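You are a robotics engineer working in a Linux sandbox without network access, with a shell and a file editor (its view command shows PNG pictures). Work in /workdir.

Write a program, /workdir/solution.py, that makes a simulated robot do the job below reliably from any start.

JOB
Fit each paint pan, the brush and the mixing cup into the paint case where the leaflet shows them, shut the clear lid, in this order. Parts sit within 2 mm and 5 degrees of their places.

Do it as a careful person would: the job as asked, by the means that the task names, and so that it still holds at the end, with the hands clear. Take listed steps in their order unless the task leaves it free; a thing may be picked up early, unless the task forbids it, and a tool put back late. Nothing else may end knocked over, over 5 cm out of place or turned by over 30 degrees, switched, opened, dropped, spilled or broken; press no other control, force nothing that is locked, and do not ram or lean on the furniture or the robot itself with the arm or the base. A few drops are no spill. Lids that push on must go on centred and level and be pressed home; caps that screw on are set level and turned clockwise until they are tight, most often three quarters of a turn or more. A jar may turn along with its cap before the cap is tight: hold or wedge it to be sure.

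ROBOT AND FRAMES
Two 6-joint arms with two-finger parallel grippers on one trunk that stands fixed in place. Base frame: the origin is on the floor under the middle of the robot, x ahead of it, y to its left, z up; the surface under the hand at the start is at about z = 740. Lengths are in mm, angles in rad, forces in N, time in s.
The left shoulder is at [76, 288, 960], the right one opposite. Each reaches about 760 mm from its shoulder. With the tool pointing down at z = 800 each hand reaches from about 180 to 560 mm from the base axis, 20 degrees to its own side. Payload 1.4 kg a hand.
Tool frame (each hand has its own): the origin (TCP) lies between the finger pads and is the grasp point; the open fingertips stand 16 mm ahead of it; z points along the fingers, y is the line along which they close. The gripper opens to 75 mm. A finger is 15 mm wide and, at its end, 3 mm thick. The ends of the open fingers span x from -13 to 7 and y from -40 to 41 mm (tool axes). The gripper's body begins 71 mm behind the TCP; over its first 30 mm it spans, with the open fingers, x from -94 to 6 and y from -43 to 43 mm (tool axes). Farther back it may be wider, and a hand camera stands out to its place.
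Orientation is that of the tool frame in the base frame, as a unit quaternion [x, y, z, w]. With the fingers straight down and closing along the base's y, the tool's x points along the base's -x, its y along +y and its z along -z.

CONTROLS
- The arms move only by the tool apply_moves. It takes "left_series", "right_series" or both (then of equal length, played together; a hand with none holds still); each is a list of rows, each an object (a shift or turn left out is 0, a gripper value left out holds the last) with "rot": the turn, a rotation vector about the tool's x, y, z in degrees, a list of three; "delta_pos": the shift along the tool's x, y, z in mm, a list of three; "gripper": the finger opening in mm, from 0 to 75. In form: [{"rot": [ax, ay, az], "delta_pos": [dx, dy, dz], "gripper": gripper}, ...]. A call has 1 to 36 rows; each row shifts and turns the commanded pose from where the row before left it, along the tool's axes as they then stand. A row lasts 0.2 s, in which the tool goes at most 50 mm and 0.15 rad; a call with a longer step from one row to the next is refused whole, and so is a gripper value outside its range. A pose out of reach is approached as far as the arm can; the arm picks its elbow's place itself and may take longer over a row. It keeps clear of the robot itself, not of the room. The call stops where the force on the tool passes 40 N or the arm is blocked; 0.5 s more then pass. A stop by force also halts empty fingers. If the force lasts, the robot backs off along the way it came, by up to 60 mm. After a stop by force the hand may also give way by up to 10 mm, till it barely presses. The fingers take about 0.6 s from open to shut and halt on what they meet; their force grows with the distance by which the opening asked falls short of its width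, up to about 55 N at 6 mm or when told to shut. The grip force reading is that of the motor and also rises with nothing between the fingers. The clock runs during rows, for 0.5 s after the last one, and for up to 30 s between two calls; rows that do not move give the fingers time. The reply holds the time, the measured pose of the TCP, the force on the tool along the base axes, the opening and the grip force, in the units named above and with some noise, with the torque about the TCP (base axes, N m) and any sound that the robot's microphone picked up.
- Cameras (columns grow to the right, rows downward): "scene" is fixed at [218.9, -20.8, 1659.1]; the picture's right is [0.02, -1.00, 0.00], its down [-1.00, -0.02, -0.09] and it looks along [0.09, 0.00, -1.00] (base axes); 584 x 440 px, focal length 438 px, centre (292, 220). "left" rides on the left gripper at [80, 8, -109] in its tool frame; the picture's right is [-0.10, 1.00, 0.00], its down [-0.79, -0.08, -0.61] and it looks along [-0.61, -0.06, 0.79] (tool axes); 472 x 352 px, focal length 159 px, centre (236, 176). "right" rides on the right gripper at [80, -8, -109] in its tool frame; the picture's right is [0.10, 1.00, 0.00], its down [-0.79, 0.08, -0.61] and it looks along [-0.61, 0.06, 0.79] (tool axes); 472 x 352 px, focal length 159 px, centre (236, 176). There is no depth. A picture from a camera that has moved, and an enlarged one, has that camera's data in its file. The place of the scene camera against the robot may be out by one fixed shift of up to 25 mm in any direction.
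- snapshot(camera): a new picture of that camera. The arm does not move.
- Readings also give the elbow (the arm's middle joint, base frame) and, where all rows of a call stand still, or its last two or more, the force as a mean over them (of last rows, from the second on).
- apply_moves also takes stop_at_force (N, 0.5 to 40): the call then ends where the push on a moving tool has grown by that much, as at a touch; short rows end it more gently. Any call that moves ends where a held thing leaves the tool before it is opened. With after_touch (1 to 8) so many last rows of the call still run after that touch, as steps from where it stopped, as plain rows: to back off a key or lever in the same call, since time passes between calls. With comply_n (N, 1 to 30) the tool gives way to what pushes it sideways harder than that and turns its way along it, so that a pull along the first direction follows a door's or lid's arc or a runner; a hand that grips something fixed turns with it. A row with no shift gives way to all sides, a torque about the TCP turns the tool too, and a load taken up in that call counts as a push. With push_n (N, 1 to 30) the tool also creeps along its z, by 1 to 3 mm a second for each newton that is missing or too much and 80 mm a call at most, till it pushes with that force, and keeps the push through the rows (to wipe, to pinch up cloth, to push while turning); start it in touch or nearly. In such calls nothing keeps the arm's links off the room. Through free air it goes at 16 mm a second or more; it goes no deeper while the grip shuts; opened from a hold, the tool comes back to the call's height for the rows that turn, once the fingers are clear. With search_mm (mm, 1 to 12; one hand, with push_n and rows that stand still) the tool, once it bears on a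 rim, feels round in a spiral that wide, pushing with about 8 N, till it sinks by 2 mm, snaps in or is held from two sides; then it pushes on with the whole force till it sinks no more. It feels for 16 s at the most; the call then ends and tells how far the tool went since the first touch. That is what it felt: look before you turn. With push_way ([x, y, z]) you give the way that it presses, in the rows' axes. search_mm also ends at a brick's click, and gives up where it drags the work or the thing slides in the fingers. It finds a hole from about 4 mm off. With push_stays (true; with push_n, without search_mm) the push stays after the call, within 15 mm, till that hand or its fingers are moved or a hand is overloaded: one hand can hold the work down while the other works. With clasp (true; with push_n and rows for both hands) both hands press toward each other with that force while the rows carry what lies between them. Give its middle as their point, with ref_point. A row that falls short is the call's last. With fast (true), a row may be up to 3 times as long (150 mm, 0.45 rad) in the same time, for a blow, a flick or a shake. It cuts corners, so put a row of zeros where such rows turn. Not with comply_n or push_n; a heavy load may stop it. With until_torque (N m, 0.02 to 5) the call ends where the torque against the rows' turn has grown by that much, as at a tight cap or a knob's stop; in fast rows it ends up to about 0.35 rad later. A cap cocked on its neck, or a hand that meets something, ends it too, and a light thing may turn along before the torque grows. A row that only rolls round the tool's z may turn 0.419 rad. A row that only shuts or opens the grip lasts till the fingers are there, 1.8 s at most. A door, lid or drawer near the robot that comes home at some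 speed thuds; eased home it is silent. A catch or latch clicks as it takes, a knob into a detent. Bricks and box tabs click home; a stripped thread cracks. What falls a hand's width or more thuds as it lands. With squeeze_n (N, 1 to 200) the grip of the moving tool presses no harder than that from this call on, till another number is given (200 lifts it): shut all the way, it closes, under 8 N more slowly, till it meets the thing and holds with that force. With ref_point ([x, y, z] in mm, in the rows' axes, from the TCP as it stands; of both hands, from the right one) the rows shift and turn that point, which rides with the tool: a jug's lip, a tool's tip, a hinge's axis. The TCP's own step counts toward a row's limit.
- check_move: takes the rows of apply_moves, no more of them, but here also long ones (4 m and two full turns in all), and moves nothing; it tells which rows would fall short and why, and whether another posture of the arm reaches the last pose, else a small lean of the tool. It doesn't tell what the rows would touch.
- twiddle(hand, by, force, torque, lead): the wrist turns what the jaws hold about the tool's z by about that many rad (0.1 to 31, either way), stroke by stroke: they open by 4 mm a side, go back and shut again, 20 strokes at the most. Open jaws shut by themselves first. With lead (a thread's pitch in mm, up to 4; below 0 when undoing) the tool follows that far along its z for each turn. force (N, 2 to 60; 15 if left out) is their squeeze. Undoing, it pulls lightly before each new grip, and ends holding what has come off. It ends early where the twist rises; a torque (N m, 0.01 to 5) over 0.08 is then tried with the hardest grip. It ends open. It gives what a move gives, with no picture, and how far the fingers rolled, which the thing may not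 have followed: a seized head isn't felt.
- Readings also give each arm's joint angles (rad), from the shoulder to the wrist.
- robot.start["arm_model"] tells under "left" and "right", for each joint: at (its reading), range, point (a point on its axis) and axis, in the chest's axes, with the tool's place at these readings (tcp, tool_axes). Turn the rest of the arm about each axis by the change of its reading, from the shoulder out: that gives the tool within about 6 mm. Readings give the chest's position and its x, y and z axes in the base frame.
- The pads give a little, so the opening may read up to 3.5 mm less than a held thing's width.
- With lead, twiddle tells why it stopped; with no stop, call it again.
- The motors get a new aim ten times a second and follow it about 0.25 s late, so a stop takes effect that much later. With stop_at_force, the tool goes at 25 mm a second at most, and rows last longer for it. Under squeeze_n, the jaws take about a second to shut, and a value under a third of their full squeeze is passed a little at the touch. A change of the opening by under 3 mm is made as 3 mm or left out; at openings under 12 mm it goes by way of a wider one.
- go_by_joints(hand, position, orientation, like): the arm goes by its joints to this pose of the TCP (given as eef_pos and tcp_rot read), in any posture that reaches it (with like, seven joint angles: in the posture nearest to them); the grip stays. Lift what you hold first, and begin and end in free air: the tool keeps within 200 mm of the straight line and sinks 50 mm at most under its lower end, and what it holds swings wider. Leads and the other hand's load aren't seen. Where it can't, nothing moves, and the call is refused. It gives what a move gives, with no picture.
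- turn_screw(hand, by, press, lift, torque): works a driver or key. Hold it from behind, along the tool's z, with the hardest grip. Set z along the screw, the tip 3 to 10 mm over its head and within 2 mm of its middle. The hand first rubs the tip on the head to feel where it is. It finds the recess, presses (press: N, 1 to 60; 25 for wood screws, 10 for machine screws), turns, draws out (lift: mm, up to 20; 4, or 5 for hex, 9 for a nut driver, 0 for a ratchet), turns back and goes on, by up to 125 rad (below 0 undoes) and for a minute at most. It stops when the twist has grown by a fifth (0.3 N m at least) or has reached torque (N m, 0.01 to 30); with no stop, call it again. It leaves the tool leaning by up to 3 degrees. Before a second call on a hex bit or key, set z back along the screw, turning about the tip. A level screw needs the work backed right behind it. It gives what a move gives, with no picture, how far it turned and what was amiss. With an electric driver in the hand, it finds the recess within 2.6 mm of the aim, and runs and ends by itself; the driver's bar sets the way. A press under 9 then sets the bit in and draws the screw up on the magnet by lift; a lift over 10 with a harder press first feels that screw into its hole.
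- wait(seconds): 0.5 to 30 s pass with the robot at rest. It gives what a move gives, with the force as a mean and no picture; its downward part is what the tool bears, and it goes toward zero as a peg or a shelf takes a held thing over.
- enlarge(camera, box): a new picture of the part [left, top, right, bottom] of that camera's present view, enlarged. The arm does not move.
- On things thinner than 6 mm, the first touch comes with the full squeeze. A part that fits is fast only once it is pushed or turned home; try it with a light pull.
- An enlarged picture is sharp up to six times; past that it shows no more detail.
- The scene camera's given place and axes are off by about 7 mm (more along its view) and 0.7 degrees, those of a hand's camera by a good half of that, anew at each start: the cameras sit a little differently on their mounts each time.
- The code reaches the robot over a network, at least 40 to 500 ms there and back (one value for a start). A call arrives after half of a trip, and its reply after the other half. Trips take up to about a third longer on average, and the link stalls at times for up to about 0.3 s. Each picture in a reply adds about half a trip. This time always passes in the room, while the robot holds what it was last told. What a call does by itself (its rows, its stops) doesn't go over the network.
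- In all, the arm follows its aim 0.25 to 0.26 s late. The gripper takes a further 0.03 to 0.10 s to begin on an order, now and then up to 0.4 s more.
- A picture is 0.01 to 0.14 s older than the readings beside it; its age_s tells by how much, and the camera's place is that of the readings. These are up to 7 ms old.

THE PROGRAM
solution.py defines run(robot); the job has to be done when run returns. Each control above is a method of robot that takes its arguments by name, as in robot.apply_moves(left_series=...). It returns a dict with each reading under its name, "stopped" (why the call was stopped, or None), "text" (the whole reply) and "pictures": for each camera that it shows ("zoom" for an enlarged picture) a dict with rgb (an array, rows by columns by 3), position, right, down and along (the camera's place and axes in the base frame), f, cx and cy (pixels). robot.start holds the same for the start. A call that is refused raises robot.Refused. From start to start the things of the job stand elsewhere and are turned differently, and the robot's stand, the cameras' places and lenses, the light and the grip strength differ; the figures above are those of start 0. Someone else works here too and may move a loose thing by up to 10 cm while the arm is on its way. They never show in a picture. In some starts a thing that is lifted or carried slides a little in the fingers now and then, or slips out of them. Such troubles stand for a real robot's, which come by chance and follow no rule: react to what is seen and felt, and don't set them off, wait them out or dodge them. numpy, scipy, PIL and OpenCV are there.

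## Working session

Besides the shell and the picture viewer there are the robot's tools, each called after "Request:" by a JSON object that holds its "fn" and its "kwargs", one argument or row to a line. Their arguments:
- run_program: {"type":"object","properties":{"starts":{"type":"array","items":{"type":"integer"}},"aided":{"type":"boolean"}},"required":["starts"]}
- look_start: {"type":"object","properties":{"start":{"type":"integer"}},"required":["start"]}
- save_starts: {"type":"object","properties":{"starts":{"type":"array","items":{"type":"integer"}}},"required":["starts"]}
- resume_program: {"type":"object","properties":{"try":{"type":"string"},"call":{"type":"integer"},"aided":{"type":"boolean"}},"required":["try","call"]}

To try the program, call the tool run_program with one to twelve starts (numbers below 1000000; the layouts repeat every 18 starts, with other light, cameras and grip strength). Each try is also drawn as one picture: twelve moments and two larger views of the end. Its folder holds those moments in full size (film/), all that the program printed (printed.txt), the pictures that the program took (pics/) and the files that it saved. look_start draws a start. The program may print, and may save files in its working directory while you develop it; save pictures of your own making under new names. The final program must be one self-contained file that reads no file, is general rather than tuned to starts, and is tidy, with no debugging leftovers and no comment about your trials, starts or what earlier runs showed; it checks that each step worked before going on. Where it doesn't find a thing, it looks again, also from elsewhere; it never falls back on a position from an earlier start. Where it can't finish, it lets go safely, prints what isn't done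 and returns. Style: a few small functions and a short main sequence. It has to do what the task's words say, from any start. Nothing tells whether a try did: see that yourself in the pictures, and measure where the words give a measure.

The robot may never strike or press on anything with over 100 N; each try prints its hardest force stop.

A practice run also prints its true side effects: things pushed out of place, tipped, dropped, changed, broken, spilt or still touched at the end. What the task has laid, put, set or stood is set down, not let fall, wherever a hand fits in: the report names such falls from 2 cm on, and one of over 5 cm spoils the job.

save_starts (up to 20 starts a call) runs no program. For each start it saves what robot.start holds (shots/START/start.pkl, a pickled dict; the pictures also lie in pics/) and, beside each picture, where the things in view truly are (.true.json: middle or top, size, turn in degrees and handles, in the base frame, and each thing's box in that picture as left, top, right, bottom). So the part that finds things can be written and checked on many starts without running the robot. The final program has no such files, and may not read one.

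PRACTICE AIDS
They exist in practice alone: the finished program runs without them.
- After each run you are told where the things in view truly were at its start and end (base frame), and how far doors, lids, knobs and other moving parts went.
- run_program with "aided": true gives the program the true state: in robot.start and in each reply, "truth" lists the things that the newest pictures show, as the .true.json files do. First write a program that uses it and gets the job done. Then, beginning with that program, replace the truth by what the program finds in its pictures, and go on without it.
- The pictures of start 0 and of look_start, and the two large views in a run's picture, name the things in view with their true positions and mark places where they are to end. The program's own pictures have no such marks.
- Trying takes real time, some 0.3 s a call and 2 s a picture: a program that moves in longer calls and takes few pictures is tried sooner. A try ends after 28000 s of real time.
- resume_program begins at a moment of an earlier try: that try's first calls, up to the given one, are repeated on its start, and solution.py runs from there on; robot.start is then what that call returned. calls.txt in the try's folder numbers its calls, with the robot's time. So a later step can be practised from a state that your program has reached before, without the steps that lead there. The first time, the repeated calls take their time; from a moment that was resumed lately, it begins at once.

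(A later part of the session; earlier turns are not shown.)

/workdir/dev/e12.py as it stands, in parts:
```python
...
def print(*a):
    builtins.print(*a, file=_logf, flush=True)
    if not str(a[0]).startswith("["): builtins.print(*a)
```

Request:
{"fn": "run_program", "kwargs": {
  "starts": [169,171,172,173,174,175,176,177,178]
}}

```text
start 169: the program ran to its end; ended at 851 s after 394 calls; force stops 0; side effects: none; picture: runs/053_start169/film.png
truly, at the start (base frame, mm): red paint pan middle [260.0, 117.0, 747.0], turned -9.0 degrees; orange paint pan middle [360.0, 260.0, 747.0], turned -128.0 degrees; yellow paint pan middle [367.0, -9.0, 747.0], turned 75.0 degrees; green paint pan middle [513.0, 416.0, 747.0], turned -36.0 degrees; blue paint pan middle [570.0, 381.0, 747.0], turned 8.0 degrees; purple paint pan middle [458.0, -143.0, 747.0], turned 122.0 degrees; brown paint pan middle [371.0, 436.0, 747.0], turned -169.0 degrees; black paint pan middle [436.0, 299.0, 747.0], turned 25.0 degrees; paint brush middle [347.0, 375.0, 746.0], turned -166.0 degrees; mixing cup middle [672.0, -130.0, 748.0], turned -179.0 degrees; clear lid middle [551.0, 100.0, 787.0], turned to 130.0 degrees (shut 0.0, open 130.0); paint case middle [465.0, 100.0, 749.0], turned -90.0 degrees
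truly, at the end (base frame, mm): red paint pan middle [485.0, 197.0, 756.0], turned 90.0 degrees; orange paint pan middle [484.0, 170.0, 756.0], turned 90.0 degrees; yellow paint pan middle [484.0, 142.0, 756.0], turned 90.0 degrees; green paint pan middle [484.0, 113.0, 756.0], turned -90.0 degrees; blue paint pan middle [485.0, 85.0, 756.0], turned -90.0 degrees; purple paint pan middle [485.0, 58.0, 756.0], turned 90.0 degrees; brown paint pan middle [485.0, 29.0, 756.0], turned 90.0 degrees; black paint pan middle [484.0, 1.0, 756.0], turned -90.0 degrees; paint brush middle [441.0, 128.0, 758.0], turned -90.0 degrees; mixing cup middle [441.0, 13.0, 757.0], turned -152.0 degrees; clear lid middle [463.0, 99.0, 765.0], turned to -0.0 degrees (shut 0.0, open 130.0); paint case middle [464.0, 99.0, 749.0], turned -90.0 degrees
truly, parts that move: clear lid turns from 0 (shut) to 130 (open) degrees: 130 at the start, -0 to 130 on the way, -0 at the end
Done: all parts are in their places and the lid is shut.

start 171: the program ran to its end; ended at 892 s after 392 calls; force stops 0; side effects: none; picture: runs/053_start171/film.png
truly, at the start (base frame, mm): red paint pan middle [324.0, -91.0, 747.0], turned 38.0 degrees; orange paint pan middle [361.0, 424.0, 747.0], turned -52.0 degrees; yellow paint pan middle [309.0, -206.0, 747.0], turned 171.0 degrees; green paint pan middle [621.0, 367.0, 747.0], turned 112.0 degrees; blue paint pan middle [382.0, -12.0, 747.0], turned 173.0 degrees; purple paint pan middle [472.0, -193.0, 747.0], turned 68.0 degrees; brown paint pan middle [467.0, 259.0, 747.0], turned -10.0 degrees; black paint pan middle [375.0, 119.0, 747.0], turned -122.0 degrees; paint brush middle [279.0, 118.0, 746.0], turned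 -119.0 degrees; mixing cup middle [373.0, 51.0, 748.0], turned 133.0 degrees; clear lid middle [551.0, 50.0, 787.0], turned to 130.0 degrees (shut 0.0, open 130.0); paint case middle [465.0, 50.0, 749.0], turned -90.0 degrees; leaflet middle [665.0, 30.0, 873.0], turned -99.0 degrees
truly, at the end (base frame, mm): red paint pan middle [485.0, 147.0, 756.0], turned 90.0 degrees; orange paint pan middle [485.0, 119.0, 756.0], turned -90.0 degrees; yellow paint pan middle [485.0, 91.0, 756.0], turned 90.0 degrees; green paint pan middle [485.0, 63.0, 756.0], turned -90.0 degrees; blue paint pan middle [485.0, 35.0, 756.0], turned 90.0 degrees; purple paint pan middle [485.0, 7.0, 756.0], turned 90.0 degrees; brown paint pan middle [485.0, -21.0, 756.0], turned -90.0 degrees; black paint pan middle [485.0, -49.0, 756.0], turned -90.0 degrees; paint brush middle [441.0, 78.0, 758.0], turned -90.0 degrees; mixing cup middle [441.0, -37.0, 757.0], turned 105.0 degrees; clear lid middle [464.0, 49.0, 765.0], turned to -0.0 degrees (shut 0.0, open 130.0)
truly, parts that move: clear lid turns from 0 (shut) to 130 (open) degrees: 130 at the start, -0 to 130 on the way, -0 at the end
Done: all parts are in their places and the lid is shut.

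start 172: the program ran to its end; ended at 963 s after 413 calls; force stops 0; side effects: none; picture: runs/053_start172/film.png
truly, at the start (base frame, mm): red paint pan middle [370.0, -3.0, 747.0], turned -177.0 degrees; orange paint pan middle [483.0, 336.0, 747.0], turned -148.0 degrees; yellow paint pan middle [310.0, -103.0, 747.0], turned -5.0 degrees; green paint pan middle [282.0, 312.0, 747.0], turned -27.0 degrees; blue paint pan middle [305.0, 175.0, 747.0], turned -154.0 degrees; purple paint pan middle [406.0, -227.0, 747.0], turned 74.0 degrees; brown paint pan middle [290.0, 76.0, 747.0], turned 98.0 degrees; black paint pan middle [380.0, 231.0, 747.0], turned 81.0 degrees; paint brush middle [429.0, 378.0, 746.0], turned -55.0 degrees; mixing cup middle [566.0, -96.0, 748.0], turned -67.0 degrees; clear lid middle [551.0, 50.0, 787.0], turned to 130.0 degrees (shut 0.0, open 130.0); paint case middle [465.0, 50.0, 749.0], turned -90.0 degrees
truly, at the end (base frame, mm): red paint pan middle [485.0, 148.0, 756.0], turned 90.0 degrees; orange paint pan middle [485.0, 120.0, 756.0], turned 90.0 degrees; yellow paint pan middle [485.0, 92.0, 756.0], turned -90.0 degrees; green paint pan middle [485.0, 64.0, 756.0], turned 90.0 degrees; blue paint pan middle [485.0, 36.0, 756.0], turned 90.0 degrees; purple paint pan middle [485.0, 8.0, 756.0], turned 90.0 degrees; brown paint pan middle [485.0, -20.0, 756.0], turned 90.0 degrees; black paint pan middle [485.0, -48.0, 756.0], turned 90.0 degrees; paint brush middle [442.0, 78.0, 758.0], turned -90.0 degrees; mixing cup middle [442.0, -36.0, 757.0], turned -74.0 degrees; clear lid middle [464.0, 50.0, 765.0], turned to -0.0 degrees (shut 0.0, open 130.0); paint case middle [465.0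, 50.0, 749.0], turned -90.0 degrees
truly, parts that move: clear lid turns from 0 (shut) to 130 (open) degrees: 130 at the start, -0 to 130 on the way, -0 at the end
Done: all parts are in their places and the lid is shut.

start 173: the program ran to its end; ended at 1144 s after 422 calls; force stops 0; side effects: none; picture: runs/053_start173/film.png
truly, at the start (base frame, mm): red paint pan middle [475.0, -245.0, 747.0], turned 2.0 degrees; orange paint pan middle [271.0, 298.0, 747.0], turned -95.0 degrees; yellow paint pan middle [326.0, -32.0, 747.0], turned 60.0 degrees; green paint pan middle [476.0, 129.0, 747.0], turned -31.0 degrees; blue paint pan middle [320.0, 115.0, 747.0], turned -163.0 degrees; purple paint pan middle [519.0, -172.0, 747.0], turned -8.0 degrees; brown paint pan middle [287.0, 220.0, 747.0], turned -75.0 degrees; black paint pan middle [542.0, 281.0, 747.0], turned -142.0 degrees; paint brush middle [309.0, -349.0, 746.0], turned 82.0 degrees; mixing cup middle [309.0, -168.0, 748.0], turned -179.0 degrees; clear lid middle [501.0, -50.0, 787.0], turned to 130.0 degrees (shut 0.0, open 130.0); paint case middle [415.0, -50.0, 749.0], turned -90.0 degrees; leaflet middle [684.0, -50.0, 873.0], turned -90.0 degrees
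truly, at the end (base frame, mm): red paint pan middle [435.0, 49.0, 756.0], turned -90.0 degrees; orange paint pan middle [434.0, 20.0, 756.0], turned 90.0 degrees; yellow paint pan middle [435.0, -8.0, 756.0], turned -90.0 degrees; green paint pan middle [435.0, -36.0, 756.0], turned -90.0 degrees; blue paint pan middle [434.0, -64.0, 756.0], turned 90.0 degrees; purple paint pan middle [434.0, -92.0, 756.0], turned 90.0 degrees; brown paint pan middle [434.0, -120.0, 756.0], turned -90.0 degrees; black paint pan middle [434.0, -147.0, 756.0], turned 90.0 degrees; paint brush middle [392.0, -22.0, 758.0], turned -90.0 degrees; mixing cup middle [391.0, -136.0, 757.0], turned 151.0 degrees; clear lid middle [414.0, -50.0, 765.0], turned to -0.0 degrees (shut 0.0, open 130.0); paint case middle [414.0, -50.0, 749.0], turned -90.0 degrees
truly, parts that move: clear lid turns from 0 (shut) to 130 (open) degrees: 130 at the start, -0 to 130 on the way, -0 at the end
Done: all parts are in their places and the lid is shut.

start 174: the program ran to its end; ended at 918 s after 400 calls; force stops 0; side effects: none; picture: runs/053_start174/film.png
truly, at the start (base frame, mm): red paint pan middle [616.0, -98.0, 747.0], turned -161.0 degrees; orange paint pan middle [335.0, 327.0, 747.0], turned -50.0 degrees; yellow paint pan middle [280.0, -157.0, 747.0], turned 168.0 degrees; green paint pan middle [436.0, 464.0, 747.0], turned -153.0 degrees; blue paint pan middle [328.0, 255.0, 747.0], turned -172.0 degrees; purple paint pan middle [312.0, -89.0, 747.0], turned 137.0 degrees; brown paint pan middle [493.0, 281.0, 747.0], turned -2.0 degrees; black paint pan middle [334.0, 173.0, 747.0], turned -48.0 degrees; paint brush middle [262.0, 198.0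, 746.0], turned 93.0 degrees; mixing cup middle [462.0, -112.0, 748.0], turned -74.0 degrees; clear lid middle [551.0, 100.0, 787.0], turned to 130.0 degrees (shut 0.0, open 130.0); paint case middle [465.0, 100.0, 749.0], turned -90.0 degrees; leaflet middle [706.0, 179.0, 873.0], turned -97.0 degrees
truly, at the end (base frame, mm): red paint pan middle [485.0, 198.0, 756.0], turned 90.0 degrees; orange paint pan middle [485.0, 170.0, 756.0], turned -90.0 degrees; yellow paint pan middle [486.0, 142.0, 756.0], turned 90.0 degrees; green paint pan middle [486.0, 114.0, 756.0], turned 90.0 degrees; blue paint pan middle [486.0, 86.0, 756.0], turned 90.0 degrees; purple paint pan middle [486.0, 58.0, 756.0], turned 90.0 degrees; brown paint pan middle [486.0, 30.0, 756.0], turned -90.0 degrees; black paint pan middle [485.0, 2.0, 756.0], turned -91.0 degrees; paint brush middle [443.0, 128.0, 758.0], turned -90.0 degrees; mixing cup middle [442.0, 14.0, 757.0], turned -56.0 degrees; clear lid middle [465.0, 100.0, 765.0], turned to -0.0 degrees (shut 0.0, open 130.0); paint case middle [466.0, 100.0, 749.0], turned -90.0 degrees
truly, parts that move: clear lid turns from 0 (shut) to 130 (open) degrees: 130 at the start, -0 to 130 on the way, -0 at the end
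Done: all parts are in their places and the lid is shut.

start 175: the program ran to its end; ended at 1168 s after 452 calls; force stops 0; side effects: none; picture: runs/053_start175/film.png
truly, at the start (base frame, mm): red paint pan middle [269.0, 57.0, 747.0], turned 9.0 degrees; orange paint pan middle [542.0, 111.0, 747.0], turned -50.0 degrees; yellow paint pan middle [448.0, -236.0, 747.0], turned 6.0 degrees; green paint pan middle [416.0, 324.0, 747.0], turned -33.0 degrees; blue paint pan middle [403.0, 243.0, 747.0], turned 121.0 degrees; purple paint pan middle [370.0, -336.0, 747.0], turned -85.0 degrees; brown paint pan middle [265.0, 218.0, 747.0], turned 96.0 degrees; black paint pan middle [572.0, 254.0, 747.0], turned -8.0 degrees; paint brush middle [263.0, 147.0, 746.0], turned 156.0 degrees; mixing cup middle [348.0, -233.0, 748.0], turned 28.0 degrees; clear lid middle [501.0, 0.0, 787.0], turned to 130.0 degrees (shut 0.0, open 130.0); paint case middle [415.0, 0.0, 749.0], turned -90.0 degrees; leaflet middle [684.0, 0.0, 873.0], turned -90.0 degrees
truly, at the end (base frame, mm): red paint pan middle [434.0, 98.0, 756.0], turned 90.0 degrees; orange paint pan middle [434.0, 70.0, 756.0], turned -90.0 degrees; yellow paint pan middle [435.0, 42.0, 756.0], turned 90.0 degrees; green paint pan middle [435.0, 14.0, 756.0], turned -90.0 degrees; blue paint pan middle [435.0, -14.0, 756.0], turned 90.0 degrees; purple paint pan middle [434.0, -42.0, 756.0], turned 90.0 degrees; brown paint pan middle [435.0, -70.0, 756.0], turned 90.0 degrees; black paint pan middle [434.0, -98.0, 756.0], turned -90.0 degrees; paint brush middle [391.0, 27.0, 758.0], turned -90.0 degrees; mixing cup middle [391.0, -86.0, 757.0], turned -1.0 degrees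; clear lid middle [413.0, 0.0, 765.0], turned to -0.0 degrees (shut 0.0, open 130.0)
truly, parts that move: clear lid turns from 0 (shut) to 130 (open) degrees: 130 at the start, -0 to 130 on the way, -0 at the end
Done: all parts are in their places and the lid is shut.

start 176: the program ran to its end; ended at 934 s after 404 calls; force stops 0; side effects: none; picture: runs/053_start176/film.png
truly, at the start (base frame, mm): red paint pan middle [305.0, -52.0, 747.0], turned 31.0 degrees; orange paint pan middle [250.0, 296.0, 747.0], turned 83.0 degrees; yellow paint pan middle [425.0, -205.0, 747.0], turned -85.0 degrees; green paint pan middle [332.0, 160.0, 747.0], turned -80.0 degrees; blue paint pan middle [225.0, 180.0, 747.0], turned -57.0 degrees; purple paint pan middle [327.0, 20.0, 747.0], turned 162.0 degrees; brown paint pan middle [540.0, 340.0, 747.0], turned -22.0 degrees; black paint pan middle [487.0, 339.0, 747.0], turned -78.0 degrees; paint brush middle [297.0, -183.0, 746.0], turned -105.0 degrees; mixing cup middle [372.0, -139.0, 748.0], turned 2.0 degrees; clear lid middle [501.0, 100.0, 787.0], turned to 130.0 degrees (shut 0.0, open 130.0); paint case middle [415.0, 100.0, 749.0], turned -90.0 degrees; leaflet middle [621.0, -29.0, 873.0], turned -101.0 degrees
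truly, at the end (base frame, mm): red paint pan middle [434.0, 197.0, 756.0], turned 89.0 degrees; orange paint pan middle [434.0, 169.0, 756.0], turned -90.0 degrees; yellow paint pan middle [435.0, 142.0, 756.0], turned 90.0 degrees; green paint pan middle [434.0, 114.0, 756.0], turned -90.0 degrees; blue paint pan middle [435.0, 86.0, 756.0], turned -90.0 degrees; purple paint pan middle [434.0, 57.0, 756.0], turned 90.0 degrees; brown paint pan middle [434.0, 29.0, 756.0], turned -90.0 degrees; black paint pan middle [434.0, 2.0, 756.0], turned -90.0 degrees; paint brush middle [391.0, 127.0, 758.0], turned -90.0 degrees; mixing cup middle [391.0, 13.0, 757.0], turned -73.0 degrees; clear lid middle [414.0, 99.0, 765.0], turned to -0.0 degrees (shut 0.0, open 130.0); paint case middle [415.0, 99.0, 749.0], turned -90.0 degrees
truly, parts that move: clear lid turns from 0 (shut) to 130 (open) degrees: 130 at the start, -0 to 130 on the way, -0 at the end
Done: all parts are in their places and the lid is shut.

start 177: the program ran to its end; ended at 1128 s after 505 calls; force stops 0; side effects: none; picture: runs/053_start177/film.png
truly, at the start (base frame, mm): red paint pan middle [425.0, -189.0, 747.0], turned -162.0 degrees; orange paint pan middle [358.0, 406.0, 747.0], turned 133.0 degrees; yellow paint pan middle [438.0, -109.0, 747.0], turned 90.0 degrees; green paint pan middle [464.0, 288.0, 747.0], turned -108.0 degrees; blue paint pan middle [357.0, 195.0, 747.0], turned -133.0 degrees; purple paint pan middle [564.0, -149.0, 747.0], turned 76.0 degrees; brown paint pan middle [523.0, 386.0, 747.0], turned 33.0 degrees; black paint pan middle [270.0, 51.0, 747.0], turned 26.0 degrees; paint brush middle [316.0, -159.0, 746.0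], turned -122.0 degrees; mixing cup middle [327.0, -26.0, 748.0], turned 164.0 degrees; clear lid middle [551.0, 100.0, 787.0], turned to 130.0 degrees (shut 0.0, open 130.0); paint case middle [465.0, 100.0, 749.0], turned -90.0 degrees
truly, at the end (base frame, mm): red paint pan middle [484.0, 197.0, 756.0], turned -90.0 degrees; orange paint pan middle [484.0, 169.0, 756.0], turned 90.0 degrees; yellow paint pan middle [484.0, 141.0, 756.0], turned 90.0 degrees; green paint pan middle [484.0, 114.0, 756.0], turned 90.0 degrees; blue paint pan middle [484.0, 86.0, 756.0], turned 90.0 degrees; purple paint pan middle [484.0, 57.0, 756.0], turned 90.0 degrees; brown paint pan middle [484.0, 30.0, 756.0], turned -90.0 degrees; black paint pan middle [484.0, 1.0, 756.0], turned 90.0 degrees; paint brush middle [441.0, 127.0, 758.0], turned -90.0 degrees; mixing cup middle [441.0, 13.0, 757.0], turned 176.0 degrees; clear lid middle [463.0, 99.0, 765.0], turned to -0.0 degrees (shut 0.0, open 130.0); paint case middle [464.0, 99.0, 749.0], turned -90.0 degrees
truly, parts that move: clear lid turns from 0 (shut) to 130 (open) degrees: 130 at the start, -0 to 130 on the way, -0 at the end
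Done: all parts are in their places and the lid is shut.

start 178: the program ran to its end; ended at 1031 s after 432 calls; force stops 0; side effects: none; picture: runs/053_start178/film.png
truly, at the start (base frame, mm): red paint pan middle [408.0, -188.0, 747.0], turned -31.0 degrees; orange paint pan middle [399.0, 209.0, 747.0], turned 142.0 degrees; yellow paint pan middle [339.0, 116.0, 747.0], turned 130.0 degrees; green paint pan middle [374.0, 31.0, 747.0], turned -151.0 degrees; blue paint pan middle [470.0, 208.0, 747.0], turned 80.0 degrees; purple paint pan middle [254.0, -19.0, 747.0], turned -109.0 degrees; brown paint pan middle [276.0, 219.0, 747.0], turned -28.0 degrees; black paint pan middle [570.0, 383.0, 747.0], turned -175.0 degrees; paint brush middle [315.0, -193.0, 746.0], turned 70.0 degrees; mixing cup middle [491.0, -221.0, 748.0], turned 14.0 degrees; clear lid middle [551.0, 0.0, 787.0], turned to 130.0 degrees (shut 0.0, open 130.0); paint case middle [465.0, 0.0, 749.0], turned -90.0 degrees; leaflet middle [733.0, -21.0, 873.0], turned -91.0 degrees
truly, at the end (base frame, mm): red paint pan middle [484.0, 97.0, 756.0], turned 90.0 degrees; orange paint pan middle [484.0, 70.0, 756.0], turned 89.0 degrees; yellow paint pan middle [485.0, 42.0, 756.0], turned 90.0 degrees; green paint pan middle [485.0, 14.0, 756.0], turned 90.0 degrees; blue paint pan middle [485.0, -14.0, 756.0], turned 90.0 degrees; purple paint pan middle [484.0, -42.0, 756.0], turned -90.0 degrees; brown paint pan middle [484.0, -71.0, 756.0], turned -90.0 degrees; black paint pan middle [484.0, -98.0, 756.0], turned 90.0 degrees; paint brush middle [442.0, 27.0, 758.0], turned -90.0 degrees; mixing cup middle [441.0, -86.0, 757.0], turned 46.0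 degrees; clear lid middle [464.0, -1.0, 765.0], turned to -0.0 degrees (shut 0.0, open 130.0)
truly, parts that move: clear lid turns from 0 (shut) to 130 (open) degrees: 130 at the start, -0 to 130 on the way, -0 at the end
Done: all parts are in their places and the lid is shut.
```

```bash
cd /workdir && md5sum solution.py final_new2.py && wc -l solution.py && python -c "import ast;ast.parse(open('solution.py').read());print('ok')" && ls -d runs/05[23]* && ls runs/05*_start179 && cat runs/05*_start179/printed.txt; grep -n "open(\|truth\|pickle\|np.load\|imwrite\|\.save(" solution.py
```

```text
ce3fe7f0a4a9fd492a1490628f22d96d  solution.py
ce3fe7f0a4a9fd492a1490628f22d96d  final_new2.py
1542 solution.py
ok
runs/052_start162
runs/052_start163
runs/052_start164
runs/052_start165
runs/052_start166
runs/052_start167
runs/052_start168
runs/052_start170
runs/052_start179
runs/052_start197
runs/052_start215
runs/053_start169
runs/053_start171
runs/053_start172
runs/053_start173
runs/053_start174
runs/053_start175
runs/053_start176
runs/053_start177
runs/053_start178
calls.txt
film
film.png
pics
printed.txt
solution.py
Trying again: the right arm was stopped: stopped in row 9 (right hand): the held thing left the tool; the commanded pose is now the measured one.
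Trying again: the case does not show where it stood.
Done: all parts are in their places and the lid is shut.
```

```bash
cd /workdir && for d in runs/05[23]*; do echo "== $d"; cat $d/printed.txt 2>/dev/null | head -20; done
```

```text
== runs/052_start162
Done: all parts are in their places and the lid is shut.
== runs/052_start163
Done: all parts are in their places and the lid is shut.
== runs/052_start164
Done: all parts are in their places and the lid is shut.
== runs/052_start165
Done: all parts are in their places and the lid is shut.
== runs/052_start166
Done: all parts are in their places and the lid is shut.
== runs/052_start167
Done: all parts are in their places and the lid is shut.
== runs/052_start168
Done: all parts are in their places and the lid is shut.
== runs/052_start170
Done: all parts are in their places and the lid is shut.
== runs/052_start179
Trying again: the right arm was stopped: stopped in row 9 (right hand): the held thing left the tool; the commanded pose is now the measured one.
Trying again: the case does not show where it stood.
Done: all parts are in their places and the lid is shut.
== runs/052_start197
Done: all parts are in their places and the lid is shut.
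== runs/052_start215
Done: all parts are in their places and the lid is shut.
== runs/053_start169
Done: all parts are in their places and the lid is shut.
== runs/053_start171
Done: all parts are in their places and the lid is shut.
== runs/053_start172
Done: all parts are in their places and the lid is shut.
== runs/053_start173
Done: all parts are in their places and the lid is shut.
== runs/053_start174
Done: all parts are in their places and the lid is shut.
== runs/053_start175
Done: all parts are in their places and the lid is shut.
== runs/053_start176
Done: all parts are in their places and the lid is shut.
== runs/053_start177
Done: all parts are in their places and the lid is shut.
== runs/053_start178
Done: all parts are in their places and the lid is shut.
```

View /workdir/runs/052_start179/film.png

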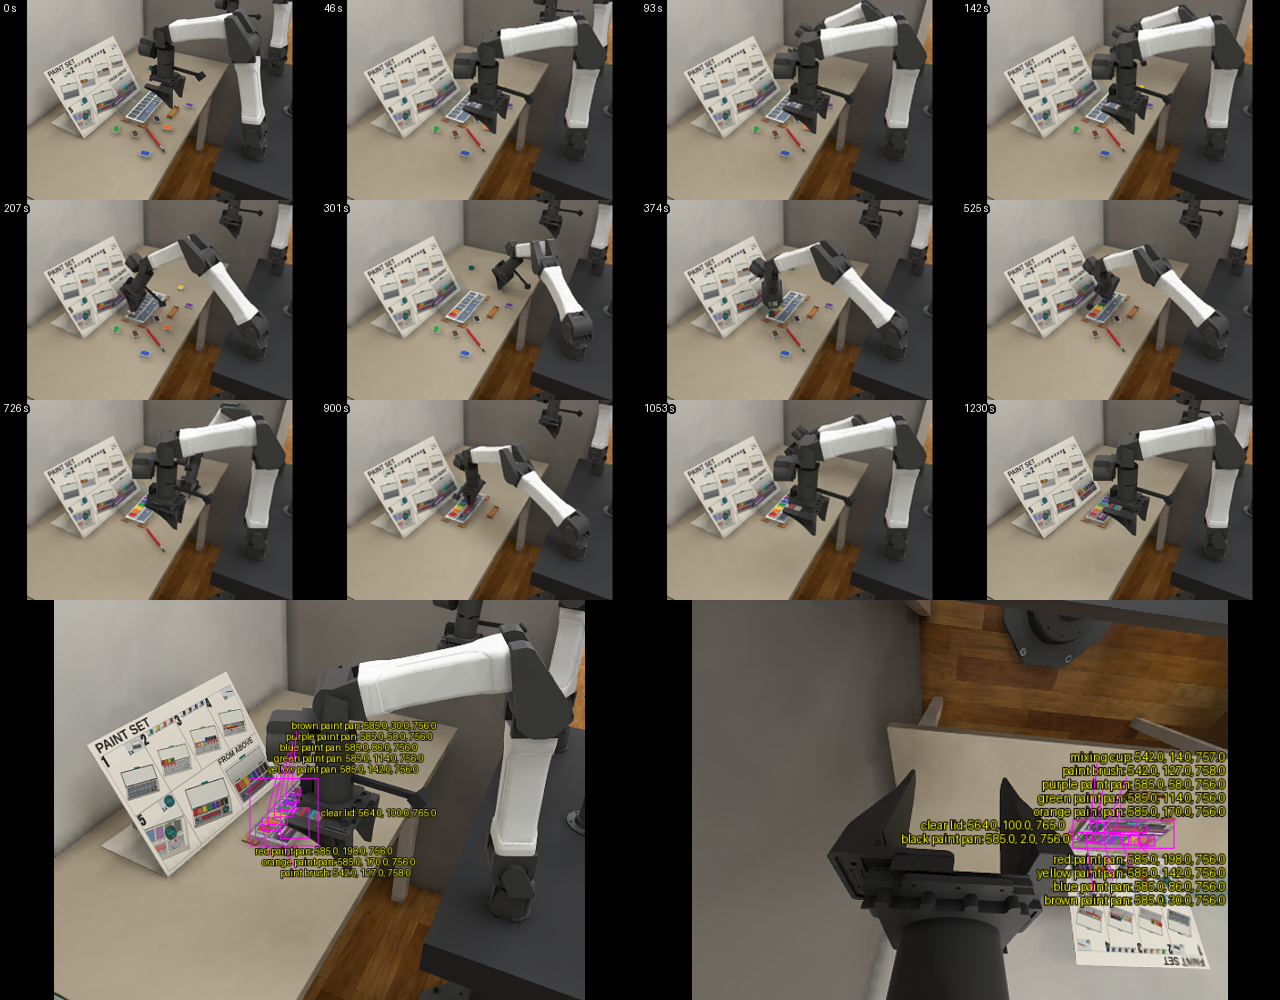

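```bash
cd /workdir && wc -l runs/052_start179/calls.txt && grep -n -i "left the tool\|thud\|stopped" runs/052_start179/calls.txt | cut -c1-300; head -5 runs/052_start179/calls.txt | cut -c1-300; ls runs/052_start179/pics | wc -l; for d in runs/05[23]*; do echo $d $(grep -c -i "left the tool" $d/calls.txt) $(grep -c -i "thud" $d/calls.txt); done
```

```text
541 runs/052_start179/calls.txt
1 1.6 s wait
2 2.8 s wait
3 3.6 s go_by_joints
4 3.8 s enlarge
5 6.0 s apply_moves
360
runs/052_start162 0 0
runs/052_start163 0 0
runs/052_start164 0 0
runs/052_start165 0 0
runs/052_start166 0 0
runs/052_start167 0 0
runs/052_start168 0 0
runs/052_start170 0 0
runs/052_start179 0 0
runs/052_start197 0 0
runs/052_start215 0 0
runs/053_start169 0 0
runs/053_start171 0 0
runs/053_start172 0 0
runs/053_start173 0 0
runs/053_start174 0 0
runs/053_start175 0 0
runs/053_start176 0 0
runs/053_start177 0 0
runs/053_start178 0 0
```

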